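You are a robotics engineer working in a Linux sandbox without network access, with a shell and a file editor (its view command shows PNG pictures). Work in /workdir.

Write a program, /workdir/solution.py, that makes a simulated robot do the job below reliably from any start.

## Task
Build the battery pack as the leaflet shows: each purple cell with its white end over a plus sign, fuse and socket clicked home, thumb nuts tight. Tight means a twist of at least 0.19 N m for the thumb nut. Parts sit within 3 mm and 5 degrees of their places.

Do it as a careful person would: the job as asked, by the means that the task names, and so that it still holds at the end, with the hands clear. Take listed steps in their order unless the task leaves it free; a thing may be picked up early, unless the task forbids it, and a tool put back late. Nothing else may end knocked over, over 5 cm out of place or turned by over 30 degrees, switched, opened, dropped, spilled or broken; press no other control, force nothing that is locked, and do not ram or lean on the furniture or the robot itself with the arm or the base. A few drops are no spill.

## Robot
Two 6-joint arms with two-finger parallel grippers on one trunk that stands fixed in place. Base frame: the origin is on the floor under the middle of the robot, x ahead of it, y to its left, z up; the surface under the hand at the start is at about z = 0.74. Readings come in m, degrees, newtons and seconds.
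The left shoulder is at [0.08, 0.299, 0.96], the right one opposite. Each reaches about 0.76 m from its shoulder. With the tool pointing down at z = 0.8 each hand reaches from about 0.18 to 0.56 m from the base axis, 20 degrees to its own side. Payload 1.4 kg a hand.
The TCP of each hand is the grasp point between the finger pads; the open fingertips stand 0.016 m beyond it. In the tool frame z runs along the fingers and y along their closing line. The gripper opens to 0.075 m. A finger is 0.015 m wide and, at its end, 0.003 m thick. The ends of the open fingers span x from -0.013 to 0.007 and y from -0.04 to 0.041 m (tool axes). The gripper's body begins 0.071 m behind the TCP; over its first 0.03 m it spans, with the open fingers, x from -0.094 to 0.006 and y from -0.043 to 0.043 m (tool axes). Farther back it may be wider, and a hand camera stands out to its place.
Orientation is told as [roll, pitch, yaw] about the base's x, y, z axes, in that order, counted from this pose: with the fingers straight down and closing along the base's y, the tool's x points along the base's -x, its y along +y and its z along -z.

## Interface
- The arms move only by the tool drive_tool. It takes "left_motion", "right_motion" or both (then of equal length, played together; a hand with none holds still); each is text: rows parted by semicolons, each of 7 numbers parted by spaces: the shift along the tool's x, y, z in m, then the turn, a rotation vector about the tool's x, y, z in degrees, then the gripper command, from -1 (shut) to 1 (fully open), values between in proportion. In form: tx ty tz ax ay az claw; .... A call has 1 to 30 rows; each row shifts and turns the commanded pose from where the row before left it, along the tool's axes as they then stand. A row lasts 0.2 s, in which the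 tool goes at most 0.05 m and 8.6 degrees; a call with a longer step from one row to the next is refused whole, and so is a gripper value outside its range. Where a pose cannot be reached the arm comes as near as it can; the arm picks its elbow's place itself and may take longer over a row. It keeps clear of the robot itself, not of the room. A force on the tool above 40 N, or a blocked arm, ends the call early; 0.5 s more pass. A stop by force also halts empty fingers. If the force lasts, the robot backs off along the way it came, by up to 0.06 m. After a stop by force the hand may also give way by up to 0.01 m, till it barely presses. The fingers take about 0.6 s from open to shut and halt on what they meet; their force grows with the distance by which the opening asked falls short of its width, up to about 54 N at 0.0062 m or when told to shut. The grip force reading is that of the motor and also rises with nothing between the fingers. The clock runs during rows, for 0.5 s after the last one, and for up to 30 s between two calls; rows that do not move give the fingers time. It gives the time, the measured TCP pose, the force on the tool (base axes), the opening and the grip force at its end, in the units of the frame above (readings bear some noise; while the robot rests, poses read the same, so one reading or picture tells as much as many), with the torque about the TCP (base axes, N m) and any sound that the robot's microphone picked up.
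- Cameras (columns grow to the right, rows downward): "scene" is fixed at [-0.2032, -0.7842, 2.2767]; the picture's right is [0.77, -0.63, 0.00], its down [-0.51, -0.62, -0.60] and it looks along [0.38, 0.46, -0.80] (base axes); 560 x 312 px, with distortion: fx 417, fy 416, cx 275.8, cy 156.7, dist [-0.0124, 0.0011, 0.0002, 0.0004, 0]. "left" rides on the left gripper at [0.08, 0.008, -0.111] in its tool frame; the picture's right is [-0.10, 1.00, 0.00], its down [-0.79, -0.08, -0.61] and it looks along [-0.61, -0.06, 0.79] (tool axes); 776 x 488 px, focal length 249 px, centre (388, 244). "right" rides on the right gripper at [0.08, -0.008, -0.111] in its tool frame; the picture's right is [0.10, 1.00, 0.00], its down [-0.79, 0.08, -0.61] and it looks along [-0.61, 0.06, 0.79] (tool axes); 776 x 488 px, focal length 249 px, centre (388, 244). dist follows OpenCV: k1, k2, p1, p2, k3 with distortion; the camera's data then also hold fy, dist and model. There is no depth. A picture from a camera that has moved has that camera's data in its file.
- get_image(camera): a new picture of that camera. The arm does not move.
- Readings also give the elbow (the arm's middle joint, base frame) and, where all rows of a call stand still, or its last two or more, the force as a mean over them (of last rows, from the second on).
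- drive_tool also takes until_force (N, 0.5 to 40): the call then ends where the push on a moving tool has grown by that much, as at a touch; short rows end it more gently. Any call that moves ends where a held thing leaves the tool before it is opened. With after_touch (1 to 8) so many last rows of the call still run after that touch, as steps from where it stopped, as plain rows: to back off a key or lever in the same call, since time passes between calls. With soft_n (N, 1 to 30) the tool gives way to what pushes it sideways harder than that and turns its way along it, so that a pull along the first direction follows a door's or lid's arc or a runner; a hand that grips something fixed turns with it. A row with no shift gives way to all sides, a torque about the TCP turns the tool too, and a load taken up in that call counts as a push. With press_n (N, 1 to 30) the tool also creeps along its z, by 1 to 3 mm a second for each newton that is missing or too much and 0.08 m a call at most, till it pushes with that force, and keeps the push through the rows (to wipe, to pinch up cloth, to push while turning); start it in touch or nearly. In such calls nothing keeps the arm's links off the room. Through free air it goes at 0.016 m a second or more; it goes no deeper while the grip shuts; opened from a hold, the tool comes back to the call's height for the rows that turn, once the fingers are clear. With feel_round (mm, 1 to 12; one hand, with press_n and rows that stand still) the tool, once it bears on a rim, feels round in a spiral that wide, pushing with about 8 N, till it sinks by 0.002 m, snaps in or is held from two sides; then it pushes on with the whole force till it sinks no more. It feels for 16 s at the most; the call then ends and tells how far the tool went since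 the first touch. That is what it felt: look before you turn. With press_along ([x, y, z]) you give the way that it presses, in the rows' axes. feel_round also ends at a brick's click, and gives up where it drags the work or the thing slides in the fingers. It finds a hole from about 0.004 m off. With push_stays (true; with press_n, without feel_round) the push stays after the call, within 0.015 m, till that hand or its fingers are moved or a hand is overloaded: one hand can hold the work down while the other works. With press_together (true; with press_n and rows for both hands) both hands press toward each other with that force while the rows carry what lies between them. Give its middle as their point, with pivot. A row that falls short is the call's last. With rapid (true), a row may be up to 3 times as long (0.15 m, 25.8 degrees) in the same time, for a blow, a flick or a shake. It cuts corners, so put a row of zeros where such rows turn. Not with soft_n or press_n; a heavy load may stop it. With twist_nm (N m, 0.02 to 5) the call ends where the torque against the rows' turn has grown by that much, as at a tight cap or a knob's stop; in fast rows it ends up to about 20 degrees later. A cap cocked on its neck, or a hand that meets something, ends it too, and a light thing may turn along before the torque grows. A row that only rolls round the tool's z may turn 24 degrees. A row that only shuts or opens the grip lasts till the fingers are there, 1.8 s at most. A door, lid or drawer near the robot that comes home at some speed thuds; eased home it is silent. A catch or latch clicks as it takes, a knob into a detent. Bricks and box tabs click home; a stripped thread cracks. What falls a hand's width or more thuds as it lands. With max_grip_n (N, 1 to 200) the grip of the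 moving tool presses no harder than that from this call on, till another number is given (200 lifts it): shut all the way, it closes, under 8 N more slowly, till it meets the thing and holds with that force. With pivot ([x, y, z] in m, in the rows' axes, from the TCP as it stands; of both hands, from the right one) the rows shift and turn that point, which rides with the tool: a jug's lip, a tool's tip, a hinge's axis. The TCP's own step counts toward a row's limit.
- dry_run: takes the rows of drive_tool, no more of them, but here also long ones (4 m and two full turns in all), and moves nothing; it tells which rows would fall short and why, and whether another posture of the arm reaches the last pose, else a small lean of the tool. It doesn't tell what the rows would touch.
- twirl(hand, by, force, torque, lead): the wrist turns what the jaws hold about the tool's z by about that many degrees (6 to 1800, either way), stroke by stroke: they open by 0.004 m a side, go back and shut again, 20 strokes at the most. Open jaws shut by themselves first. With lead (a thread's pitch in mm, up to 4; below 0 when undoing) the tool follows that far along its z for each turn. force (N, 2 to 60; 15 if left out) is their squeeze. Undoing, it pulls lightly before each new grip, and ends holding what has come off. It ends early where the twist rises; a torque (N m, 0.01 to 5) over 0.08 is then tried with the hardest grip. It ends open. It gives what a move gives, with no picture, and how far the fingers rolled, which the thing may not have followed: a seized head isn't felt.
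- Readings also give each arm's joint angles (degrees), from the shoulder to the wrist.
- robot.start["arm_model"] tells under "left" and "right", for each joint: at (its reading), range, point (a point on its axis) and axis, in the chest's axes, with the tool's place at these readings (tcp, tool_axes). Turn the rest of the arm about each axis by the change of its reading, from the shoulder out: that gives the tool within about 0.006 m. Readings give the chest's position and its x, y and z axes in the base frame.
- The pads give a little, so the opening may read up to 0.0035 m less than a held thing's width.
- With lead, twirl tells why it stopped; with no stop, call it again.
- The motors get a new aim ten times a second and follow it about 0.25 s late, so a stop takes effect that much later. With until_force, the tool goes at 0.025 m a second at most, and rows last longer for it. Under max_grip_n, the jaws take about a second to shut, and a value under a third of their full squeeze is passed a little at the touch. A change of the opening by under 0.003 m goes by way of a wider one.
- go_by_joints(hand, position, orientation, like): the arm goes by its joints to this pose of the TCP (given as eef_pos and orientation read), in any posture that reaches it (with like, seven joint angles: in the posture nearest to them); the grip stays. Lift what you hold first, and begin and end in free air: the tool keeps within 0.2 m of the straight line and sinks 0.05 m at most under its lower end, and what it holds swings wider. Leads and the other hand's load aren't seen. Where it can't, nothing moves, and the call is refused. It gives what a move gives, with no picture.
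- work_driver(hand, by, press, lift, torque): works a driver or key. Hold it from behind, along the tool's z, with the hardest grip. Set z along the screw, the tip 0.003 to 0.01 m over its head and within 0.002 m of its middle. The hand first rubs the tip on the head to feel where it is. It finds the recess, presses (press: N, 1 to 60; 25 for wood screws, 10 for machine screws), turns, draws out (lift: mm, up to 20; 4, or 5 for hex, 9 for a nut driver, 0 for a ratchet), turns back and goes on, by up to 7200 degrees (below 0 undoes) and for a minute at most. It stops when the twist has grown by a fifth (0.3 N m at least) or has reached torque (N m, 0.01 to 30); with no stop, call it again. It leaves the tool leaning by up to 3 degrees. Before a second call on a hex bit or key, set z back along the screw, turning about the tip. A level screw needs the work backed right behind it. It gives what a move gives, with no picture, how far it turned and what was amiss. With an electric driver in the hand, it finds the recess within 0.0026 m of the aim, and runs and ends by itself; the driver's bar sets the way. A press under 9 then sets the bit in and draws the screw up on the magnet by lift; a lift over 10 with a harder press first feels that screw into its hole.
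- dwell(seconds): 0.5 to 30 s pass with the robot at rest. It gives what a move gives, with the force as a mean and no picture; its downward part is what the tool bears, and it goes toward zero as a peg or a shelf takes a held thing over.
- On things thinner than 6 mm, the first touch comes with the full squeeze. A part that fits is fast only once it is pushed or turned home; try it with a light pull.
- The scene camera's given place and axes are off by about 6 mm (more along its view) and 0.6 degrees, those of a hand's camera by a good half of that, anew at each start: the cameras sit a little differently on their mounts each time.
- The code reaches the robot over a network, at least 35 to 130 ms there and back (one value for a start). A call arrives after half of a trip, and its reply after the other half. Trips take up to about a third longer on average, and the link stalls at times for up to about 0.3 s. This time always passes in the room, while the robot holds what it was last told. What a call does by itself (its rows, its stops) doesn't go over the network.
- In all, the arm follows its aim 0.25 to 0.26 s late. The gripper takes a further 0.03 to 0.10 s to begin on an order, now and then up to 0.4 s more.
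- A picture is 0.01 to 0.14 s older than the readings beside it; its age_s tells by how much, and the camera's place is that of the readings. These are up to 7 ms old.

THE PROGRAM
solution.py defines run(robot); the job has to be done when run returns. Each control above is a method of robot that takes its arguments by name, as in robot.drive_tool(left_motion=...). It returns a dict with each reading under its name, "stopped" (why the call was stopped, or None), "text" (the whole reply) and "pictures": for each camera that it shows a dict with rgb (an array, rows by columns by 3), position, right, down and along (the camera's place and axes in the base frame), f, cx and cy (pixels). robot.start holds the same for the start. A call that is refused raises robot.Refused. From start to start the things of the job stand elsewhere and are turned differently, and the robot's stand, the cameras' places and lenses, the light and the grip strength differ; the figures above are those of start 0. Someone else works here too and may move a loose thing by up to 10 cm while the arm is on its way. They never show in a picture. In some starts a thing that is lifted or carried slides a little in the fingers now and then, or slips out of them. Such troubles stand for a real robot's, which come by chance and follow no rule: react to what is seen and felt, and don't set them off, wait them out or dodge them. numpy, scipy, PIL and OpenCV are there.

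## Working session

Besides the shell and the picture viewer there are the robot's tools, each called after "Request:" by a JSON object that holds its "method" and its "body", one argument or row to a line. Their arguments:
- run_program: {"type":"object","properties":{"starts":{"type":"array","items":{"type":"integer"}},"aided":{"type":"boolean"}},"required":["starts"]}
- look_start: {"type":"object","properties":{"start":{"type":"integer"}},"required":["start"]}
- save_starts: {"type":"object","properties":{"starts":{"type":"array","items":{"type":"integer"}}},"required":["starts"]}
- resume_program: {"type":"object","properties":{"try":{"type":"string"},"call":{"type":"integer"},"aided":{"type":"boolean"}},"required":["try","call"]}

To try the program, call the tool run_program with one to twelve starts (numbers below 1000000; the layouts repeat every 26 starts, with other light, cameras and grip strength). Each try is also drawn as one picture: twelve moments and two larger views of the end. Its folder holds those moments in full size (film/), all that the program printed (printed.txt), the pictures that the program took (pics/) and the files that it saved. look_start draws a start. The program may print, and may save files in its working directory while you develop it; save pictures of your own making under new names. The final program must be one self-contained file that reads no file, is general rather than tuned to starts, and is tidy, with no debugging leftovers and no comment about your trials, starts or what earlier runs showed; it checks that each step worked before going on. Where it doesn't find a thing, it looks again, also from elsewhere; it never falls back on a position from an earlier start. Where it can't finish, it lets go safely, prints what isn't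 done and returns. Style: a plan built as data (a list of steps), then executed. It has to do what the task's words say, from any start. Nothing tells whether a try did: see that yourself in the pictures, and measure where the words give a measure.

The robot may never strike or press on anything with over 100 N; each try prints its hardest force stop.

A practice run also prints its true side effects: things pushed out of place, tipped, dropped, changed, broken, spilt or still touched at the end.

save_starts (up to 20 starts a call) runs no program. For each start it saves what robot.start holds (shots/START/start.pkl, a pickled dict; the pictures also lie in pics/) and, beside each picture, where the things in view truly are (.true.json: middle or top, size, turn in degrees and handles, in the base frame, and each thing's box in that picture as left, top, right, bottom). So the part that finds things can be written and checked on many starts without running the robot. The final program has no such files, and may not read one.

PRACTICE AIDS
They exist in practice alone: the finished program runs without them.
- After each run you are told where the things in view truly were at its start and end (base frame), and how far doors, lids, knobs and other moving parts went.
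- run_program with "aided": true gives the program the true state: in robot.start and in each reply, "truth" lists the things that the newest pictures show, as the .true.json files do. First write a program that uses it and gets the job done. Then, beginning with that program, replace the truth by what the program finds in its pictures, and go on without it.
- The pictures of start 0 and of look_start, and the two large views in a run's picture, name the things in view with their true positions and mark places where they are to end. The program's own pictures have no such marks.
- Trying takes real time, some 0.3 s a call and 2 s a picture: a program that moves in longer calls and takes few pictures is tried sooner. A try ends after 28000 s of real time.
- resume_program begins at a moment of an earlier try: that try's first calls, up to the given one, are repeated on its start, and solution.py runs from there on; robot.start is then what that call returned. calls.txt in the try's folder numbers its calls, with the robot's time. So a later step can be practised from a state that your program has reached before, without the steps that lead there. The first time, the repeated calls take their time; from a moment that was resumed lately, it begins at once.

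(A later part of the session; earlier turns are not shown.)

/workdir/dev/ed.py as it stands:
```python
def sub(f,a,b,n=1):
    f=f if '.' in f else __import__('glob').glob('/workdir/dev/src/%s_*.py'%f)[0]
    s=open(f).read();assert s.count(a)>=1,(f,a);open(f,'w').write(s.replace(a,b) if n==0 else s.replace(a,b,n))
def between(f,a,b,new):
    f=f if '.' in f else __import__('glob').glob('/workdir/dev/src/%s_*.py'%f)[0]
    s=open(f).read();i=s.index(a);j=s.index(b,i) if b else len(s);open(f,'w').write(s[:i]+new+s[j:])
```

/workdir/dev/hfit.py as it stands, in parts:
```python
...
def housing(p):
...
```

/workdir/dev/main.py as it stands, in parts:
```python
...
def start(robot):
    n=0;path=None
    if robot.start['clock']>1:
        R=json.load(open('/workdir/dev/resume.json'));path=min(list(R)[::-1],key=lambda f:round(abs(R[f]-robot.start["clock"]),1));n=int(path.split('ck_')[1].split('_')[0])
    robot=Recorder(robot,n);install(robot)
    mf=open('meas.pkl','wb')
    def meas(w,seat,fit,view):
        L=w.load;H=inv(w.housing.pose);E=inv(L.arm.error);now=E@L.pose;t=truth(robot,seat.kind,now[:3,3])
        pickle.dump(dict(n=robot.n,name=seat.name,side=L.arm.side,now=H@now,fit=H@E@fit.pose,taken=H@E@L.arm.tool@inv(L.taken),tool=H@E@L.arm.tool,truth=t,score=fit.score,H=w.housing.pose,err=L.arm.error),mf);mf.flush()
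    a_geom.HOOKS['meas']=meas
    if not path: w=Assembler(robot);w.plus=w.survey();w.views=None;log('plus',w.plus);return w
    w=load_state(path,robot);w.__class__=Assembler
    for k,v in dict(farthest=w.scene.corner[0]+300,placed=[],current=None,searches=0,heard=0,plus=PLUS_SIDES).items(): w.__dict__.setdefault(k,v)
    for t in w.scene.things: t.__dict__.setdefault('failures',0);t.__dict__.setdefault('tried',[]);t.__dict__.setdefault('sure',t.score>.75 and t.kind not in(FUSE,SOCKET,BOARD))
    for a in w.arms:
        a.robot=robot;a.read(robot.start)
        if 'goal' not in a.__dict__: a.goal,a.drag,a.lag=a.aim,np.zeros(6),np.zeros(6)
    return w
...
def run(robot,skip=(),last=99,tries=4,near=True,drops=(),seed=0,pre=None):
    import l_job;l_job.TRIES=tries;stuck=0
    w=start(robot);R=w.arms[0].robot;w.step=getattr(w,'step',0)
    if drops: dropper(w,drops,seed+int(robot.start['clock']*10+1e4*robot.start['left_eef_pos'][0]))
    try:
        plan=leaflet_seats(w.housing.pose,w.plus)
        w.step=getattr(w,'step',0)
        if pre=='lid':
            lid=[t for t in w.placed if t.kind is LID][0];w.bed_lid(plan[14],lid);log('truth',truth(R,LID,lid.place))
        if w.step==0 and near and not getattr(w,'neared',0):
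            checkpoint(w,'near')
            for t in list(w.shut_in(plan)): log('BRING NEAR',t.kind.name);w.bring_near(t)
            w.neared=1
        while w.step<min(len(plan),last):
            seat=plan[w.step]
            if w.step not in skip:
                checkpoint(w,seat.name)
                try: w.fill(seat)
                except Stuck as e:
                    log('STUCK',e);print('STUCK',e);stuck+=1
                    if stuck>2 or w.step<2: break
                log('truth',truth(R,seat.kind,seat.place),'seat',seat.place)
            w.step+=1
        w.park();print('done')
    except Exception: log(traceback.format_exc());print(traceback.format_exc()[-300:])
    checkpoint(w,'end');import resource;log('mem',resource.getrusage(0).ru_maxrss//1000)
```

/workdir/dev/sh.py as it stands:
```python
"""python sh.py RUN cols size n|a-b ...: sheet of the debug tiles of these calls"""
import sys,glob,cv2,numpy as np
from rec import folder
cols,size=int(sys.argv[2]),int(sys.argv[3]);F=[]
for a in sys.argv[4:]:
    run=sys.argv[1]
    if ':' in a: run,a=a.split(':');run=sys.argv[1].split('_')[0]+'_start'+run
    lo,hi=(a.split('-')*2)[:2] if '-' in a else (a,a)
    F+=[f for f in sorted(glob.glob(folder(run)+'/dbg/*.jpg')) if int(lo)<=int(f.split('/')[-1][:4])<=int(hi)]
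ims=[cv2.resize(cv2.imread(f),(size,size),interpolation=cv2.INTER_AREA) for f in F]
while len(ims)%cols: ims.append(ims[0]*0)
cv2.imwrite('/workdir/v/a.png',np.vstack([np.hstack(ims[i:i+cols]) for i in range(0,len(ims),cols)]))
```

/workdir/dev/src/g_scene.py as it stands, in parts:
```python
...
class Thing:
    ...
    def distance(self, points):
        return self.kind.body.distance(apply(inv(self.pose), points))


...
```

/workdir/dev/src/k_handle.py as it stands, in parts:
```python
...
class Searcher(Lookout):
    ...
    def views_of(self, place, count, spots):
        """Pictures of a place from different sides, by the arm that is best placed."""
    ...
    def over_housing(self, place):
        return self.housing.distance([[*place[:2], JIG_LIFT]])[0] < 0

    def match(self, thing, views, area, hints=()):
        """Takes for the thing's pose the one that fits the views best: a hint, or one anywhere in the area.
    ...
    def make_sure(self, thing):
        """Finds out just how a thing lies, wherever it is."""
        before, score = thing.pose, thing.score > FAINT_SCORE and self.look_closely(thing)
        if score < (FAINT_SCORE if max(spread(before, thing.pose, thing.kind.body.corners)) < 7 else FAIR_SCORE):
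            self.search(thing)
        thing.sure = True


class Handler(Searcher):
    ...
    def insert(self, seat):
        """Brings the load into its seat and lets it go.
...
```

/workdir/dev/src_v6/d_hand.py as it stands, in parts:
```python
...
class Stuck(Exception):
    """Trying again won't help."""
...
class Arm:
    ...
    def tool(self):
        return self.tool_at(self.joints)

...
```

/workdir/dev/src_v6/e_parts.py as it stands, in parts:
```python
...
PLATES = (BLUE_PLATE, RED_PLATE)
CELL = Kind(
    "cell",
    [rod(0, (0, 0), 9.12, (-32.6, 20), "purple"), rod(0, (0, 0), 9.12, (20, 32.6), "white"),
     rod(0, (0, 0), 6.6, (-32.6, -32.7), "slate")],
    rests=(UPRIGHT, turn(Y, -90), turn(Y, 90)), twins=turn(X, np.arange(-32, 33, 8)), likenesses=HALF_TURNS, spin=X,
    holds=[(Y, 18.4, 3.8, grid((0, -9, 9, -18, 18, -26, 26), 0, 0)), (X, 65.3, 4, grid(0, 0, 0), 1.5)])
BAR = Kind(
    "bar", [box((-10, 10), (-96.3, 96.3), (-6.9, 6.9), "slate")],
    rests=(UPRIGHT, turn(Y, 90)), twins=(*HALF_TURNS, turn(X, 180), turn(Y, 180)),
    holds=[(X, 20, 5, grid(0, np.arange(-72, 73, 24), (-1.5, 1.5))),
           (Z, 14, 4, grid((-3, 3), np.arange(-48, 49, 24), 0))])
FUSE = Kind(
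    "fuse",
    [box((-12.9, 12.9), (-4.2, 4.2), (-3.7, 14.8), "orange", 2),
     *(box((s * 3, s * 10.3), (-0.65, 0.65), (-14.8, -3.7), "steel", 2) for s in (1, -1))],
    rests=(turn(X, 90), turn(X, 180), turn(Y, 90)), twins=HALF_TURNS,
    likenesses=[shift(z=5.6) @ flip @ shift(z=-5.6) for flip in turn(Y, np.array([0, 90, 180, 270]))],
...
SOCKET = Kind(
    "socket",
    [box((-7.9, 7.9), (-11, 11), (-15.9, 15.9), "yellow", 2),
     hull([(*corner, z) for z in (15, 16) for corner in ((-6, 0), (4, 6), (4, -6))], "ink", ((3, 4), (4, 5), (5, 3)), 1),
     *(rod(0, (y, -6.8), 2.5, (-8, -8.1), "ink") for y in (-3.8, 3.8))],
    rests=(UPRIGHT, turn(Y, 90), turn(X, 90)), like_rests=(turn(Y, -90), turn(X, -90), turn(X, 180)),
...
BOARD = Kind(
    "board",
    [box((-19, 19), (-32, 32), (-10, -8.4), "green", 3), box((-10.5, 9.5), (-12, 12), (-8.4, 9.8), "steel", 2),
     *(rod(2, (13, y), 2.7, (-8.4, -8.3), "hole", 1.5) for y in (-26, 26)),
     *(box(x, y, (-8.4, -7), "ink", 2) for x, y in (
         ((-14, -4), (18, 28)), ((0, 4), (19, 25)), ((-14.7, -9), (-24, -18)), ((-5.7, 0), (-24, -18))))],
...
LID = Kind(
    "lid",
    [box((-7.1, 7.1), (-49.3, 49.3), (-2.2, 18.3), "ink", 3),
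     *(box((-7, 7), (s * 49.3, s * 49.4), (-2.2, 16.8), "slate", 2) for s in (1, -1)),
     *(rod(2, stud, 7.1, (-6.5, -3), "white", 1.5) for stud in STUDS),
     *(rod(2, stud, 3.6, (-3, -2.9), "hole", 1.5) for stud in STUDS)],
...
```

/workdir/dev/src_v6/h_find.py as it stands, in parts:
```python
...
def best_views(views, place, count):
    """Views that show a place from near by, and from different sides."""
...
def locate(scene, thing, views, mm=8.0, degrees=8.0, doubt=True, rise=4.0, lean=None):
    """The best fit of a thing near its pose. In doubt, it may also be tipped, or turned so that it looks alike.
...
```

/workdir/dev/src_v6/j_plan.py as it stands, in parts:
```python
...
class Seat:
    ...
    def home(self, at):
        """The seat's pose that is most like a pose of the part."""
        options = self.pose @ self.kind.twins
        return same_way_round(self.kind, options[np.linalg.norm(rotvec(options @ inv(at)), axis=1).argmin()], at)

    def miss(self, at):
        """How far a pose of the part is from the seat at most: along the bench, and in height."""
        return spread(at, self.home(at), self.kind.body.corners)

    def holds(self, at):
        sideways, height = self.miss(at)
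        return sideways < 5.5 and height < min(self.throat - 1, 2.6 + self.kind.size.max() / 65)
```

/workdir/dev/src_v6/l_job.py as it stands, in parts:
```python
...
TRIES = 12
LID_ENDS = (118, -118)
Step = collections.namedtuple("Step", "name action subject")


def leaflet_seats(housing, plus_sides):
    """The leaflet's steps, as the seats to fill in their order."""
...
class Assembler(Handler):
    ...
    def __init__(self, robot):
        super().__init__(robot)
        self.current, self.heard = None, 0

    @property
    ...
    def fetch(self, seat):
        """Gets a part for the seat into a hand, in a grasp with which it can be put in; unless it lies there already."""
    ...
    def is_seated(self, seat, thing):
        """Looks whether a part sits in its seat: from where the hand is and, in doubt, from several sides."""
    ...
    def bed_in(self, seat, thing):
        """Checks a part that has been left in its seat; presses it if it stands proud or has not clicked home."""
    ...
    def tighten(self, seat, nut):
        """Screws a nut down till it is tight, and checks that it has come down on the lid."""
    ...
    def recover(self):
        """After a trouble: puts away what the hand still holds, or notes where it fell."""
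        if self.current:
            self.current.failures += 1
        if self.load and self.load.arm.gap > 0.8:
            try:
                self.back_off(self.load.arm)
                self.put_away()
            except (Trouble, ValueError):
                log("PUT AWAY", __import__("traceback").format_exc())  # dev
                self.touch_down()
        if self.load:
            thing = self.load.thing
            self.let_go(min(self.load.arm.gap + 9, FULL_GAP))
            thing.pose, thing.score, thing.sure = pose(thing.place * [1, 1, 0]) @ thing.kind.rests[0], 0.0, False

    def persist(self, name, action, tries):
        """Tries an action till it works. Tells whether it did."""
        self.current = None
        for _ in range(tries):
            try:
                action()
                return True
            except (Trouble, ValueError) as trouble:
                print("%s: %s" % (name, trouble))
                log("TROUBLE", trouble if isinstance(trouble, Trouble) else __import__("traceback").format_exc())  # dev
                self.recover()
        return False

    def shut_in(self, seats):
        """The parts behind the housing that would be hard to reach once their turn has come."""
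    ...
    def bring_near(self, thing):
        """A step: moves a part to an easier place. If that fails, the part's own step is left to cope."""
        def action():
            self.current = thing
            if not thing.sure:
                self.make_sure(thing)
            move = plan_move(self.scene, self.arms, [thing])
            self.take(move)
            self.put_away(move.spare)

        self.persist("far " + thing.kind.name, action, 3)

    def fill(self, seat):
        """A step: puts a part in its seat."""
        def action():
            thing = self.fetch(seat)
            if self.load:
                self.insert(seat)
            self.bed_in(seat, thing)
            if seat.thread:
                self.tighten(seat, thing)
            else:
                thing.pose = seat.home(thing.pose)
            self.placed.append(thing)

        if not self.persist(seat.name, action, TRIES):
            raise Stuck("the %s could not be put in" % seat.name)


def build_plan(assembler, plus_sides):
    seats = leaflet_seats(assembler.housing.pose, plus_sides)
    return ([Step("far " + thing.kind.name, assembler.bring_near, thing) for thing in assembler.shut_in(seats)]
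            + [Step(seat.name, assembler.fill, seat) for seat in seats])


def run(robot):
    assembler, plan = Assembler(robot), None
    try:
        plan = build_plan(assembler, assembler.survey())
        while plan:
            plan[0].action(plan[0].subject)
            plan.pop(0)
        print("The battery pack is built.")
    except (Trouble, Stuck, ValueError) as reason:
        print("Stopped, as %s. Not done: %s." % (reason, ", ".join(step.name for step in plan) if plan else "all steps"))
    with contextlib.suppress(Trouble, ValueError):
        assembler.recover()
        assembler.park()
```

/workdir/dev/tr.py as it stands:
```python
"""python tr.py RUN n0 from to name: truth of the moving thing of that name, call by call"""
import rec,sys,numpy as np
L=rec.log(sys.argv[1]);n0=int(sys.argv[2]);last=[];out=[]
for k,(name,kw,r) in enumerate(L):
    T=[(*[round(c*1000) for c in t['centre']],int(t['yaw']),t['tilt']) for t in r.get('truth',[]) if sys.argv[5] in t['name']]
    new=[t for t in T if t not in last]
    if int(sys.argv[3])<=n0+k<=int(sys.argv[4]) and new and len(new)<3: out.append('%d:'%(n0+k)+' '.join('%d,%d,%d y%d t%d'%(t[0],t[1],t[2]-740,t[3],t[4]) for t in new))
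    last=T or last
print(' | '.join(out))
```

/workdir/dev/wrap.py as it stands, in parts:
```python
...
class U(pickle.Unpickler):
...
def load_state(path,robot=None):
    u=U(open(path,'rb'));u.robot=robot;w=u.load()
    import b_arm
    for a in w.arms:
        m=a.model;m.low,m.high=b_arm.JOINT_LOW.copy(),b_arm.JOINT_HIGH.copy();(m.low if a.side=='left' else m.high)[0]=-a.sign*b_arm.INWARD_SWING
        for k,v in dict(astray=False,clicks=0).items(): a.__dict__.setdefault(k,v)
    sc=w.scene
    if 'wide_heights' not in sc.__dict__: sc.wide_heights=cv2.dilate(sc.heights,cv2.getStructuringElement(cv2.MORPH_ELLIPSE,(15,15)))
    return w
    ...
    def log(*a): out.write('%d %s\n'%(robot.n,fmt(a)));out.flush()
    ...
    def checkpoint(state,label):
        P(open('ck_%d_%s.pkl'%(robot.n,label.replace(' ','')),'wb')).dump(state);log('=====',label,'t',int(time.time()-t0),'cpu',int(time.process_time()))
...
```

```bash
cd /workdir/dev; cat > e2.py <<'E'
from ed import *
sub('l','''        self.current, self.heard = None, 0
''','''        self.current, self.heard, self.shaken = None, 0, False
''')
sub('l','''        if self.current:
            self.current.failures += 1
''','''        if self.current:
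            self.current.failures += 1
        self.shaken |= bool(self.working) and self.housing.distance([self.working.tool[:3, 3] * [1, 1, 0]])[0] < 80
''')
sub('l','''    def persist(self, name, action, tries):
        """Tries an action till it works. Tells whether it did."""
        self.current = None
''','''    def persist(self, name, action, tries, thing=None):
        """Tries an action till it works. Tells whether it did."""
        self.current = thing
''')
sub('l','''        def action():
            self.current = thing
            if not thing.sure:
''','''        def action():
            if not thing.sure:
''')
sub('l','''self.persist("far " + thing.kind.name, action, 3)''','''self.persist("far " + thing.kind.name, action, 3, thing)''')
between('l','    def fill(self, seat):','def build_plan','''    def has_come_out(self, thing, views):
        """Whether a part that was put in is now clearly seen to lie elsewhere."""
        seat, seated = self.placed[thing], thing.pose
        fit = locate(self.scene, thing, best_views(views, thing.place, 3), 1.2, 2, False, 4, 4)
        log("  audit", seat.name, fit.score, *seat.miss(fit.pose))  # dev
        with contextlib.suppress(Trouble):
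            if not (fit.score > FAINT_SCORE and seat.holds(fit.pose) or self.is_seated(seat, thing)):
                self.make_sure(thing)
                if thing.score > FAIR_SCORE and not seat.holds(thing.pose):
                    return True
        thing.pose = seated
        self.scene.things += [thing] * (thing not in self.scene.things)
        return False

    def look_over(self, kinds):
        """A step: looks whether the parts of these kinds are still in their seats, and puts back any that has come out."""
        things, current, self.shaken = [thing for thing in self.placed if thing.kind in kinds], self.current, False
        if things and not any(thing.kind is LID for thing in self.placed):
            views = self.views_of(np.mean([thing.place for thing in things], 0), 3, HIGH_SPOTS[:2])
            strays = [thing for thing in things if self.has_come_out(thing, views)]
            for seat, thing in [(self.placed.pop(thing), thing) for thing in strays]:
                print("%s: it has come out" % seat.name)
                self.fill(seat, thing)
        self.current = current

    def fill(self, seat, part=None):
        """A step: puts a part in its seat. After a trouble near the housing, the parts in it are checked first."""
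        def action():
            if self.shaken:
                self.look_over(INSIDES)
            thing = self.fetch(seat)
            if self.load:
                self.insert(seat)
            self.bed_in(seat, thing)
            if seat.thread:
                self.tighten(seat, thing)
            else:
                thing.pose = seat.home(thing.pose)
            self.placed[thing] = seat

        if not self.persist(seat.name, action, TRIES, part):
            raise Stuck("the %s could not be put in" % seat.name)


''')
sub('l','''LID_ENDS = (118, -118)
''','''LID_ENDS = (118, -118)
INSIDES = (*PLATES, CELL, BAR, FUSE, SOCKET, BOARD)
''')
between('l','def build_plan','def run(robot)','''def build_plan(assembler, plus_sides):
    """The steps: parts that would get shut in are brought near; then each seat is filled, with checks before covering."""
    seats = leaflet_seats(assembler.housing.pose, plus_sides)
    plan = [Step("far " + thing.kind.name, assembler.bring_near, thing) for thing in assembler.shut_in(seats)]
    for seat in seats:
        if seat.kind in (BAR, LID):
            plan.append(Step("check before the " + seat.name, assembler.look_over, INSIDES))
        plan.append(Step(seat.name, assembler.fill, seat))
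    return plan


''')
sub('main.py','''                checkpoint(w,seat.name)
                try: w.fill(seat)''','''                checkpoint(w,seat.name)
                try:
                    if seat.kind in (BAR,LID): w.look_over(INSIDES)
                    w.fill(seat)''')
sub('main.py','placed=[],','placed={},shaken=False,')
sub('wrap.py',"    sc=w.scene\n","    sc=w.scene;sc.__dict__.setdefault('cruise',0.)\n")
E
python e2.py; grep -n "PLATES =" src/e_parts.py; sed -n 75,234p src/h_find.py
```

```text
144:PLATES = (BLUE_PLATE, RED_PLATE)
        fits = [best] + [attempt(best.pose @ other) for other in kind.likenesses[1:]]
        note("    alike", kind.name, np.round([(fit.score, merit(fit)) for fit in fits], 2).tolist())  # dev
        best = max(fits, key=merit)
        if 0.3 < best.score < 0.6 and kind.size.max() < 100:
            tipped = [attempt(nudged(best.pose, np.r_[0, 0, 2, 0.3 * axis])) for axis in (X, -X, Y, -Y)]
            best = max([best] + tipped, key=merit)
    best.pose = squared_up(kind, best.pose)
    return best


def clash(thing, others):
    """Whether one of the others, of the same colour, is where the thing would be."""
    kind = thing.kind
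    core = apply(thing.pose, np.outer((0, -0.3, 0.3), kind.size * (kind.size == kind.size.max())) + 2 * Z)
    core[:, 2] = np.maximum(core[:, 2], 3)
    return any(other.kind.tint == kind.tint and bool(other.kind.holds) == bool(kind.holds)
               and other.distance(core).min() < 0.5 for other in others)


def guesses(scene, overhead, kind, count):
    """Things of a kind that lie level on the bench, as the overhead maps suggest them; the likeliest first."""
    small, rated = kind.size.max() < 100, []
    for k, rest in enumerate(kind.rests):
        for match, at in overhead.search(kind.pattern(rest), np.arange(0, 360, 8 if small else 3), count + (15 if small else 80), 16):
            if match > 0.3 and scene.on_bench(at[:3, 3]):
                mistakable = kind.tint in (BLACK, DARK) and any(
                    thing.kind in (MAT, TRAY, CASE) and thing.distance(at[None, :3, 3] + 3 * Z)[0] < 6 for thing in scene.things)
                rated.append((match - 0.25 * (k > 0) - 0.3 * mistakable - 0.3 * scene.is_tall(at[:3, 3]),
                              shift(z=scene.ground(at[:3, 3])) @ at @ rest))
    return [Thing(kind, at) for _, at in sorted(rated, key=lambda entry: -entry[0])]


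class Leftovers:
    """What a view shows beyond the known things: for each paint, how much each spot of the picture speaks for it.

    Wide fields of one tint say little, as they are larger than any part. There is a lenient and a strict vote."""

    STEP = 3

    def __init__(self, view, things):
        tints, square = view.tints[1::self.STEP, 1::self.STEP], np.ones((3, 3), np.uint8)
        pixels = self.STEP * np.indices(tints.shape)[::-1].reshape(2, -1).T + 1
        depth, _, paint, _ = view.trace([(thing.kind.shape, thing.pose) for thing in things], view.rays(pixels))
        expected = cv2.dilate(LIKELY_TINTS[paint].reshape(*tints.shape, -1).astype(np.uint8), square)
        new = np.where(np.take_along_axis(expected, tints[..., None], 2)[..., 0], 0.15, 1.0) * LIKELY_TINTS[:, tints]
        new *= 1 - np.array([cv2.blur(layer, (27, 27)) for layer in new]) ** 2
        strict = np.where(LIKELY_TINTS[:, tints], new, np.where(PAINT_TINTS[:, tints], -0.2, -0.6)) * (tints != UNSEEN)
        lenient = 0.4 * strict + 0.6 * np.array([cv2.dilate(layer, square) for layer in strict])
        votes = np.array([np.maximum(lenient, 0.2 * lenient), strict], np.float32)
        self.view, self.votes = view, np.pad(votes, ((0, 0), (0, 0), (1, 1), (1, 1)))
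        self.depth = np.pad(depth.reshape(tints.shape), 1)

    def vote(self, local, paints, strict):
        """The votes for points of these paints, given in the camera's frame. Hidden ones get none."""
        cells = (self.view.pixels(local) + 0.5) / self.STEP + 1
        column, row = np.moveaxis(cells.clip(0, np.array(self.depth.shape[::-1]) - 1).astype(int), -1, 0)
        return self.votes[int(strict), paints, row, column] * (local[..., 2] < self.depth[row, column] + 6)

    def rate(self, kind, poses, strict):
        """How much of what is left over a thing would account for, in each of the poses."""
        middles, normals, paints = kind.patches
        seen = (inv(self.view.camera) @ poses).astype(np.float32)
        eyes = -(seen[:, None, :3, 3] @ seen[:, :3, :3])
        weights = np.maximum((unit(eyes - middles) * normals).sum(2), 0) * np.where(USUAL_TINTS[paints] == GREY, 0.3, 1)
        return (weights * self.vote(middles @ seen[:, :3, :3].transpose(0, 2, 1) + seen[:, None, :3, 3], paints, strict)).mean(1)


def best_apart(scores, places, count, each):
    """The numbers of the best scores, with at most `each` from one square of the bench."""
    order, taken = [], collections.Counter()
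    for i in np.argsort(-scores):
        square = tuple(places[i, :2] // 50)
        taken[square] += 1
        order += [i] * (taken[square] <= each)
        if len(order) == count:
            break
    return order


def hunt(scene, views, kind, low, high):
    """Things of a kind in an area, however they lie, that would account for what the views show beyond the known things.

    Poses drawn at random where the thing's colour is left over are bettered by ever smaller jolts, and by half turns.
    They score best where many views agree, and where they rest on something."""
    def support(places):
        return (((places[:, None] > lows - 10) & (places[:, None] < highs + 10))[..., :2].all(2) * highs[:, 2]).max(1)

    def rated(poses, strict):
        lowest = (poses[:, 2, :3] @ corners[:3]).min(1) + poses[:, 2, 3]
        afloat = np.maximum(-2 - lowest, lowest - support(poses[:, :3, 3]) - 4).clip(0)
        rates = np.array([sight.rate(kind, poses, strict) for sight in sights])
        return (rates / np.sqrt(np.abs(rates) + 0.02)).sum(0) - afloat / 50

    def jolted(poses, mm, degrees):
        angles = np.radians(degrees) * np.minimum(1, 60 / (kind.size.sum() - kind.size))
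        flips = np.pi * np.eye(25, 3)[random.integers(25, size=len(poses))]
        turns = Rotation.from_rotvec(random.normal(0, angles, flips.shape)) * Rotation.from_rotvec(flips)
        poses = poses.copy()
        poses[:, :3, :3] = poses[:, :3, :3] @ turns.as_matrix()
        poses[:, :3, 3] += random.normal(0, mm, flips.shape)
        return poses

    random, sights = np.random.default_rng(len(views)), [Leftovers(view, scene.things) for view in views]
    corners = np.c_[grid(*kind.shape.bounds.T), np.ones(8)].T
    lows, highs = np.array([thing.bounds() for thing in scene.things], np.float32).transpose(1, 0, 2)
    spots = np.mgrid[low[0]:high[0]:5, low[1]:high[1]:5, 3:70:5].reshape(3, -1).T.astype(np.float32)
    spots = spots[scene.on_bench(spots) & ~scene.is_tall(spots)]
    spots = spots[spots[:, 2] < support(spots) + 28]
    if not (len(spots) and views):
        return
    votes = sum(sight.vote(apply(inv(sight.view.camera), spots), paint_numbers(kind.shape)[0], False) for sight in sights)
    poses = turn(Z, random.uniform(0, 360, 9000)) @ random.choice(kind.all_rests, 9000)
    poses[:, :3, 3] = spots[random.choice(best_apart(votes, spots, 300, 25), len(poses))]
    poses = jolted(poses, 3, 20)
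    poses = poses[best_apart(rated(poses, False), poses[:, :3, 3], 48, 12)]
    for size in np.geomspace(1, 0.08, 36):
        tries = np.r_[poses, jolted(np.tile(poses, (40, 1, 1)), 8 * size, 25 * size)]
        scores = rated(tries, size < 0.35).reshape(-1, len(poses))
        poses = tries.reshape(*scores.shape, 4, 4)[scores.argmax(0), np.arange(len(poses))]
        poses = poses[best_apart(scores.max(0), poses[:, :3, 3], max(int(0.97 * len(poses)), 20), 8)]
    note("   hunt", np.sort(scores.max(0))[::-1][:5].round(2).tolist())  # dev
    while len(poses):
        yield Thing(kind, poses[0])
        ends = poses[:, None] @ kind.twins @ corners
        poses = poses[np.abs(ends - poses[0] @ corners).max((2, 3)).min(1) > 10 + 10 * (kind.spin is not None)]


def plain_score(kind):
    """The score from which a thing is plainly there."""
    return 0.7 if kind.size.max() < 100 else 0.55


def rate(scene, views, things, count, most):
    """Fits at most so many guessed things to the views, till `count` of them are plainly there. Gives the fitted ones."""
    scored, plain = [], []
    for thing in things:
        best = best_views(views, thing.place, 5)
        if best and not clash(thing, scene.things + plain):
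            fit = locate(scene, thing, best)
            thing.pose, thing.score = fit.pose, fit.score
            scored.append(thing)
            note("  ", thing.kind.name, fit.share, fit.agreement, fit.score, fit.count, fit.pose[:3, 3].round())  # dev
            if fit.score > plain_score(thing.kind) and not clash(thing, plain):
                plain.append(thing)
            if len(plain) == count or len(scored) == most:
                break
    return scored


def find(scene, overhead, wanted):
    """Adds to the scene what it lacks and the overhead maps show; `wanted` tells how many there are of each kind."""
    def lacking(kind):
        return wanted[kind] - sum(thing.kind is kind for thing in scene.things)

    scored = [thing for kind in filter(lacking, wanted) for thing in rate(
        scene, overhead.views, guesses(scene, overhead, kind, wanted[kind]), lacking(kind), 2 * lacking(kind) + 5)]
    for thing in sorted(scored, key=lambda thing: -thing.score):
        if thing.score > 0.38 and lacking(thing.kind) and not clash(thing, scene.things):
            thing.sure = thing.score > 0.75 and thing.kind not in (FUSE, SOCKET, BOARD)
            scene.things.append(thing)
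```

```bash
cd /workdir/dev; cat > e3.py <<'E'
from ed import *
sub('l','''        things, current, self.shaken = [thing for thing in self.placed if thing.kind in kinds], self.current, False
        if things and not any(thing.kind is LID for thing in self.placed):
            views = self.views_of(np.mean([thing.place for thing in things], 0), 3, HIGH_SPOTS[:2])
            strays = [thing for thing in things if self.has_come_out(thing, views)]
            for seat, thing in [(self.placed.pop(thing), thing) for thing in strays]:
                print("%s: it has come out" % seat.name)
                self.fill(seat, thing)
        self.current = current
''','''        def action():
            views = self.views_of(np.mean([thing.place for thing in things], 0), 3, HIGH_SPOTS[:2])
            strays[:] = [thing for thing in things if self.has_come_out(thing, views)]

        things, strays, current = [thing for thing in self.placed if thing.kind in kinds], [], self.current
        if things and not any(thing.kind is LID for thing in self.placed):
            self.persist("check", action, 2)
        self.shaken = False
        for seat, thing in [(self.placed.pop(thing), thing) for thing in strays]:
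            print("%s: it has come out" % seat.name)
            self.fill(seat, thing)
        self.current = current
''')
sub('l','''            if self.shaken:
                self.look_over(INSIDES)
''','''            if self.shaken and (not self.current or self.current.sure and not self.over_housing(self.current.place)):
                self.look_over(INSIDES)
''')
E
python e3.py; cat > t6.py <<'E'
import re,glob,numpy as np
for f in sorted(glob.glob('/workdir/runs/03[1-6]_*/log.txt')):
    step='';E=[];N=[]
    for l in open(f):
        if '=====' in l: step=l.split('=====')[1].split(' t ')[0].strip()
        m=re.match(r'(\d+) +housing ([\d.]+) (\d+) (\d) err \[(.*)\]',l)
        if m: (N if 'nut' in step else E).append([int(m[1]),float(m[2]),int(m[4])]+[float(x) for x in m[5].split()])
    if N:
        N=np.array(N);E=np.array(E).reshape(-1,9);d=np.linalg.norm(N[:,3:6],axis=1);e=np.linalg.norm(E[:,3:6],axis=1)
        print(f.split('/')[-2],'before',len(E),np.percentile(e,[50,90,100]).round(1) if len(e) else '','nuts',len(N),'share',np.percentile(N[:,1],[10,50]).round(2),np.percentile(d,[50,90,100]).round(1),[(int(n[0]),n[1],n[3:6].tolist()) for n in N[d>5.5]][:4])
E
python t6.py
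```

```text
031_start1 before 108 [1.9 3.3 5.4] nuts 32 share [0.32 0.38] [2.3 3.7 4. ] []
031_start10 before 99 [2.  3.1 3.7] nuts 27 share [0.38 0.5 ] [2.2 3.8 4.4] []
033_start13 before 84 [1.6 2.4 6.1] nuts 28 share [0.29 0.37] [1.8 3.4 4.6] []
033_start14 before 78 [1.9 3.3 5.9] nuts 37 share [0.29 0.41] [2.  2.8 3.1] []
033_start16 before 112 [2.4 3.9 6.6] nuts 33 share [0.32 0.38] [3.4 4.7 6.9] [(1479, np.float64(0.34), [-3.0, -2.1, -5.8])]
033_start17 before 116 [2.1 3.4 5.2] nuts 55 share [0.42 0.55] [1.4 3.  4.2] []
034_start20 before 105 [ 1.7  2.5 12. ] nuts 11 share [0.37 0.46] [1.6 2.4 2.4] []
035_start20 before 0  nuts 6 share [0.64 0.68] [1.7 2.4 2.9] []
```

```bash
cd /workdir/dev; grep -n "=====" /workdir/runs/033_start13/log.txt | sed -n 12,15p; awk '/===== fuse/,/===== socket/' /workdir/runs/033_start13/log.txt | grep -v "File\|~\|\^\|^ *$\|housing\|settle" | cut -c1-170 | head -90; sed -n '/^FUSE/,/^BOARD/p' src/e_parts.py
```

```text
341:498 ===== bar t 883 cpu 165
389:556 ===== fuse t 995 cpu 176
580:777 ===== socket t 1553 cpu 234
611:810 ===== board t 1609 cpu 242
556 ===== fuse t 995 cpu 176
562   match fuse 0.55 -> [0.58, 0.58, 0.32, 0.54, 0.17, 0.19, 0.15] [-0.7  0.7  1.7 -2.6  0.6 -1.6]
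562   plan first 0.07 last 0.14 direct 0.14
562   move fuse [ 461. -534.   24.] right w 8.40 open 22.40 skew 0 cost 0.00 joints [-25.  65.  36.  79.   1. -32.] direct
565     hover 0.59 0.61 81 [-0.4 -0.5  0.4 -0.1 -0.  -1.8]
570     down [ 0.3 -1.9  0.5 -0.3  0.  -0. ] [0.1 0.9 1.1]
571     gap 7.70 of 8.40
572     ways [0.0] 0
575     held [0.43, 0.44, 0.45, 0.46, 0.47, 0.5, 0.49] 1 52 [-0.6 -0.6  1.4  0.1  0.2 -0.4] [-0.1 -0.5  0.4  0.3 -0.  -0.6] gap 7.70
575   line-up 4.41 2.08 release [ 0.  0.  0. -0.  0.  0.] 16.40
578     held [0.45, 0.44, 0.48, 0.46, 0.46, 0.52, 0.46] 0 53 [ 0.1 -0.2  0.2  0.   0.3 -0.1] [ 0.  -0.1  0.   0.1 -0.  -0.1] gap 7.70
578   line-up 0.96 0.34 release [ 0.  0.  0. -0.  0.  0.] 16.40
579     down 12.86 [-1.9  0.3 -0.4  0.1  0.4  0. ] [1.  0.2 2. ]
580     down 9.64 [-2.1 -0.1  1.9  0.1  0.4 -0.1] [ 0.  -0.8  7.2]
581     down 6.43 [-2.6  0.1  4.3  0.1  0.5 -0.2] [ 1.6 -0.6 12.8]
582     TEXT None | ['the right tool went since the first touch: [0.0003, -0.0003, -0.0001]']
582     felt 0 [1.4 0.  9.6]
583     held [0.42, 0.41, 0.5] 0 55 [ 0.3 -0.1 -0.3 -0.2  0.1 -0.1] [ 0.   0.  -0.  -0.1  0.  -0. ] gap 7.70
583   inserted 11.93 0.00 [-2.4  0.5 11.6  0.5  1.1 -0.9]
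584     ways [0.0] 1
588     held [0.45, 0.43, 0.49, 0.42, 0.51, 0.54, 0.46] 0 52 [ 0.2 -0.2 -0.2 -0.   0.2 -0.2] [-0.1 -0.1  0.   0.1  0.  -0.1] gap 7.70
588   line-up 3.07 3.46 release [ 0.  0.  0. -0.  0.  0.] 16.40
593     held [0.43, 0.42, 0.47, 0.56, 0.49, 0.54, 0.46] 0 54 [ 0.6 -0.1 -0.7 -0.1  0.3 -0.1] [ 0.  0. -0.  0.  0.  0.] gap 7.70
593   line-up 0.91 0.37 release [ 0.  0.  0. -0.  0.  0.] 16.40
596     down 12.80 [-0.3  0.7  0.   0.1  0.1  0.1] [-0.6  0.   1.8]
597     down 9.60 [-0.2  0.   2.3  0.1  0.2 -0. ] [-1.3  0.1  9.1]
598     TEXT None | ['the right tool went since the first touch: [0.0006, -0.0001, -0.0009]']
598     felt 0 [ 1.6  0.7 11. ]
599     held [0.43, 0.42, 0.5] 0 53 [ 0.4 -0.  -0.4 -0.1  0.1 -0.1] [-0.   0.1 -0.  -0.1 -0.1  0.1] gap 7.70
599   inserted 12.15 0.00 [-3.3  0.4 11.8  0.5  1.4 -1.1]
600     ways [0.0] 2
604     held [0.46, 0.45, 0.56] 0 52 [-0.2  0.1  0.3 -0.1  0.2 -0. ] [-0.1  0.1 -0.  -0.1  0.   0.1] gap 7.70
604   line-up 1.33 0.28 release [ 0.  0.  0. -0.  0.  0.] 16.40
607     held [0.46, 0.46, 0.54] 1 53 [ 0.1 -0.1  0.1 -0.1  0.2 -0.1] [ 0. -0. -0.  0.  0. -0.] gap 7.70
607   line-up 0.67 0.18 release [ 0.  0.  0. -0.  0.  0.] 16.40
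610     down 12.80 [ 0.1 -0.2  0.2  0.1 -0.1  0.1] [0.5 0.  1. ]
611     down 9.60 [-0.2  0.1  2.   0.1 -0.   0.3] [1.1 0.9 7.7]
612     down 6.40 [-0.4 -0.3  4.5  0.1  0.1  0.4] [ 2.3 -0.8 13.6]
613     TEXT None | ['the right tool went since the first touch: [-0.0001, -0.0002, 0.0002]']
613     felt 0 [-1.5  0.1  8.5]
614     held [0.41, 0.41, 0.5] 0 55 [ 0.4 -0.2 -0.2 -0.1  0.2 -0.2] [ 0.1 -0.1  0.1  0.1 -0.1 -0.1] gap 7.70
614   inserted 12.13 0.00 [ 2.4  0.6 12.   0.6  0.5  0.8]
615 TROUBLE the fuse does not go in
620     held [0.61, 0.6, 0.6] 0 52 [ 0.6  0.4 -0.9 -0.1  0.3  0.2] [ 0.2  0.5 -0.3 -0.2  0.1  0.5] gap 7.70
630   match fuse 0.58 -> [0.27, 0.79] [  -4.8  -10.4  -11.    33.2  122.8 -125.8]
630   plan first 0.62 last 0.14 direct 22.49
630   move fuse [ 310. -340.    4.] right w 26.20 open 40.20 skew -12 cost 7.87 joints [ -34.   28.  124.   39.  -50. -104.] direct
633     hover 0.72 0.75 78 [ 2.   3.1 -1.6  0.   0.  -3.2]
636     down [ 0.6  0.2  0.9  0.2  0.1 -0.2] [-2.1 -0.9  4.6]
637     gap 24.80 of 26.20
638     ways [0.4000000059604645] 3
641     held [0.49, 0.59, 0.52] 1 44 [-2.4 -0.  -1.1 -0.  -1.2  0. ] [-2.3 -0.  -1.1 -0.  -0.6  0. ] gap 25.00
641   line-up 2.23 1.71 release [ 0.  0.  6. -0.  0.  0.] 28.80
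644     held [0.42, 0.42, 0.6] 2 42 [-1.  -0.   0.5  0.1 -3.7 -0.2] [-0.5  0.  -0.3  0.1 -3.6 -0.1] gap 25.00
644 TROUBLE the fuse can't be set down as it is held
648     held [0.66, 0.66, 0.74] 0 44 [-0.6 -0.   0.2  0.1  0.9 -0.2] [-0.5 -0.  -0.1  0.   0.3 -0.1] gap 25.00
651   plan first 0.63 last 0.14 direct 19.88
651   move fuse [ 300. -335.    4.] right w 26.20 open 40.20 skew 0 cost 5.25 joints [-35.  25. 131.  29. -51. -97.] direct
654     hover 0.82 0.80 78 [ 2.2  3.5 -1.1 -0.   0.  -1.7]
657     down [-0.6  1.4  0.5  0.8  0.2  0. ] [-1.8  0.8  4.6]
658     gap 24.80 of 26.20
659     ways [0.4000000059604645] 3
662     held [0.57, 0.57, 0.57] 0 45 [ 0.5  0.  -2.6 -0.  -1.6  0. ] [-0.5  0.1 -0.8 -0.  -0.8  0.1] gap 24.80
662   line-up 0.76 1.20 release [ 0.  0.  6. -0.  0.  0.] 28.80
663     down 7.51 [ 1.7 -0.8 -0.9 -0.3 -0.4  0.3] [-1.   0.7  1.5]
664     down 3.76 [ 1.2 -1.  -0.  -0.2 -0.1  0.3] [-0.8  1.3  0.5]
665     down 0.00 [ 1.2 -0.1  2.3  0.2 -0.1  0.3] [-1.5 -0.1  3.8]
666     TEXT None | ['the right tool went since the first touch: [-0.0016, 0.0009, -0.0024]']
666     felt 0 [ 4.7 -3.2 19.4]
667     held [0.58, 0.58, 0.58] 0 45 [ 0.9 -0.  -1.7 -0.  -1.2  0. ] [-0.1  0.  -0.1 -0.  -0.4  0.1] gap 24.80
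667   inserted 7.88 6.00 [ 0.1 -0.1  1.6 -2.3  0.5  0.4]
668 TROUBLE the fuse can't be set down as it is held
673     held [0.7, 0.7, 0.71] 0 45 [ 0.7 -0.  -1.2  0.   0.5 -0.1] [-0.  -0.   0.1  0.   0.8 -0. ] gap 24.80
676   plan first 1.13 last 0.14 direct 20.70
676   move fuse [ 315. -265.    4.] right w 26.20 open 40.20 skew 0 cost 6.07 joints [-17.  22. 137.  13. -51. -79.] direct
679     hover 0.83 0.81 65 [ 0.2  2.1 -1.3 -0.   0.  -0.6]
682     down [-0.3 -0.2  0.8  0.3  0.3 -0.2] [-2.  -1.   7.3]
683     gap 24.60 of 26.20
684     ways [0.4000000059604645] 4
687     held [0.52, 0.52, 0.5] 0 45 [ 0.6  0.  -2.7 -0.  -1.4  0. ] [-0.5  0.1 -0.8  0.  -0.7 -0. ] gap 24.60
687   line-up 2.19 3.31 release [ 0.  0.  6. -0.  0.  0.] 28.80
690     held [0.56, 0.54, 0.54] 0 45 [ 1.1 -0.  -2.2 -0.  -1.5  0.1] [-0.   0.  -0.2 -0.  -0.5  0. ] gap 24.60
690   line-up 0.86 0.26 release [ 0.  0.  6. -0.  0.  0.] 28.80
695     down 6.66 [ 0.3 -0.3 -0.   0.  -0.4  0.1] [-0.5  0.   1.6]
696     down 3.33 [-0.5 -0.3 -0.1  0.1 -0.4  0. ] [-1.8 -0.2  2.6]
697     down 0.00 [-0.1  1.   3.5  1.  -0.1 -0.2] [-1.2 -1.   6.5]
698     TEXT stopped in row 3 (right hand): it sank and bears again, or is held from two sides; the commanded pose is now the measured one | ['the right tool went since t
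698     felt 0 [-1.9 -1.1  5.3]
699     held [0.62, 0.63, 0.61] 1 45 [ 1.2 -0.  -2.  -0.  -1.1  0. ] [ 0.1  0.   0.  -0.1 -0.2  0.1] gap 24.60
699   inserted 13.87 6.00 [-3.7 -1.9  5.6  4.  -8.7 -5.1]
FUSE = Kind(
    "fuse",
    [box((-12.9, 12.9), (-4.2, 4.2), (-3.7, 14.8), "orange", 2),
     *(box((s * 3, s * 10.3), (-0.65, 0.65), (-14.8, -3.7), "steel", 2) for s in (1, -1))],
    rests=(turn(X, 90), turn(X, 180), turn(Y, 90)), twins=HALF_TURNS,
    likenesses=[shift(z=5.6) @ flip @ shift(z=-5.6) for flip in turn(Y, np.array([0, 90, 180, 270]))],
    holds=[(X, 26.2, 3.5, grid(0, (0, -1.5, 1.5), (5, 8))), (Y, 8.4, 4, grid(0, 0, (7, 10))),
           (Z, 30, 2, grid((-6.5, 6.5), 0, 0), 3.0)])
SOCKET = Kind(
    "socket",
    [box((-7.9, 7.9), (-11, 11), (-15.9, 15.9), "yellow", 2),
     hull([(*corner, z) for z in (15, 16) for corner in ((-6, 0), (4, 6), (4, -6))], "ink", ((3, 4), (4, 5), (5, 3)), 1),
     *(rod(0, (y, -6.8), 2.5, (-8, -8.1), "ink") for y in (-3.8, 3.8))],
    rests=(UPRIGHT, turn(Y, 90), turn(X, 90)), like_rests=(turn(Y, -90), turn(X, -90), turn(X, 180)),
    likenesses=(*HALF_TURNS, turn(X, 180), turn(Y, 180)),
    holds=[(Y, 22.2, 4, grid(0, 0, (0, 7, 11))), (X, 16, 4, grid(0, 0, (0, 7, 11))), (Z, 31.8, 4, grid(0, 0, 0))])
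BOARD = Kind(
```

```bash
cd /workdir/dev; python tr.py 033_start13 0 556 777 fuse | cut -c1-2500; python sh.py 033_start13 5 310 562 565 575 578 583 599 614 620 630 641 644 667 699; python fe.py "fuse" 033 2>&1 | tail -30
```

```text
571:472,-522,22 y-86 t2 | 572:470,-521,49 y-86 t2 | 573:394,-254,56 y-90 t0 | 574:393,-254,40 y-90 t0 | 575:393,-254,39 y-90 t0 | 576:395,-255,56 y-90 t1 | 577:396,-256,41 y-90 t1 | 578:397,-256,41 y-90 t1 | 579:394,-256,37 y-91 t1 | 580:394,-256,37 y-91 t0 | 581:394,-256,37 y-91 t1 | 582:394,-256,37 y-92 t1 | 584:402,-255,46 y-91 t1 | 586:400,-256,61 y-91 t1 | 587:400,-256,44 y-91 t0 | 589:397,-256,57 y-91 t0 | 590:398,-255,43 y-91 t1 | 591:397,-256,56 y-91 t0 | 592:398,-256,41 y-91 t0 | 594:393,-256,56 y-91 t0 | 595:393,-256,41 y-91 t0 | 596:393,-256,38 y-91 t0 | 597:393,-256,37 y-91 t0 | 598:393,-256,37 y-92 t2 | 600:397,-259,42 y-92 t0 | 602:394,-257,57 y-91 t0 | 603:395,-257,41 y-91 t0 | 605:396,-257,56 y-91 t0 | 606:396,-257,41 y-91 t0 | 608:398,-256,56 y-91 t0 | 609:399,-256,42 y-90 t0 | 610:400,-256,38 y-90 t0 | 611:399,-256,37 y-90 t0 | 613:399,-256,37 y-90 t1 | 615:402,-255,42 y-90 t1 | 616:402,-255,72 y-90 t1 | 618:321,-320,58 y-105 t1 | 619:321,-321,43 y-105 t1 | 621:319,-321,15 y-104 t1 | 622:318,-323,15 y-104 t8 | 623:316,-332,4 y76 t90 | 637:321,-329,6 y9 t91 | 638:320,-329,36 y12 t91 | 639:395,-258,62 y91 t3 | 640:396,-259,45 y91 t2 | 642:395,-258,57 y91 t2 | 643:395,-257,43 y91 t2 | 645:396,-257,72 y91 t2 | 646:304,-327,51 y-111 t86 | 647:305,-327,33 y-110 t86 | 649:305,-326,5 y-105 t87 | 650:306,-325,4 y-123 t90 | 658:306,-325,5 y130 t90 | 659:310,-322,35 y-31 t90 | 660:396,-256,64 y91 t1 | 661:397,-256,47 y91 t1 | 662:397,-257,47 y91 t1 | 663:398,-256,43 y91 t1 | 664:397,-256,40 y91 t1 | 665:397,-256,39 y91 t2 | 666:396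,-256,37 y91 t1 | 668:395,-256,36 y91 t3 | 669:391,-263,55 y92 t6 | 671:319,-261,51 y-111 t88 | 672:319,-260,35 y-104 t89 | 673:319,-260,35 y-103 t89 | 674:317,-259,5 y-82 t90 | 675:317,-259,4 y-115 t90 | 683:319,-260,5 y106 t90 | 684:318,-260,34 y141 t90 | 685:396,-257,67 y90 t1 | 686:397,-257,50 y90 t1 | 688:396,-257,63 y90 t1 | 689:396,-258,47 y90 t1 | 691:395,-260,62 y90 t1 | 692:393,-261,46 y90 t2 | 693:395,-261,63 y90 t2 | 694:394,-260,47 y90 t2 | 695:394,-260,43 y90 t2 | 696:394,-260,40 y90 t2 | 697:394,-260,41 y89 t3 | 698:391,-259,43 y85 t11 | 700:389,-259,50 y85 t10 | 702:395,-258,64 y90 t2 | 703:396,-258,48 y90 t2 | 705:397,-253,62 y90 t2 | 706:397,-253,47 y90 t2 | 707:397,-254,44 y90 t2 | 708:397,-254,41 y90 t2 | 709:397,-253,40 y90 t2 | 710:403,-258,39 y85 t2 | 712:402,-258,37 y86 t1 | 714:395,-256,65 y90 t1 | 715:396,-257,49 y90 t1 | 717:396,-256,44 y90 t2 | 718:396,-257,42 y90 t2 | 719:396,-257,40 y90 t2 | 7
033_start13 fuse 582 17s [0.3, -0.3, -0.1] rise 11.9  | fuse 598 17s [0.6, -0.1, -0.9] rise 12.1  | fuse 613 17s [-0.1, -0.2, 0.2] rise 12.1  | fuse 666 18s [-1.6, 0.9, -2.4] rise 7.88  | fuse 698 14s [-6.0, 0.3, 1.4] rise 13.8 stopped in row 3 (right hand): it sank a | fuse 710 17s [4.6, -4.7, -0.6] rise 8.26  | fuse 721 18s [4.8, -3.5, 0.7] rise 10.7 stopped in row 3 (right hand): it sank a | fuse 759 18s [-1.9, -1.3, 0.1] rise 10.9 
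033_start14 fuse 658 4s [0.7, -2.4, -7.0] rise 0.61 heard: snap stopped in row 3 (right hand
033_start16 fuse 876 4s [0.3, -2.8, -7.5] rise -0.1 heard: snap stopped in row 3 (right hand
033_start17 fuse 839 3s [0.2, -0.1, -5.1] rise -0.5 heard: snap stopped in row 3 (right hand
033_start18 fuse 477 3s [-0.9, 0.3, -6.5] rise 1.18 heard: snap stopped in row 3 (right hand
```

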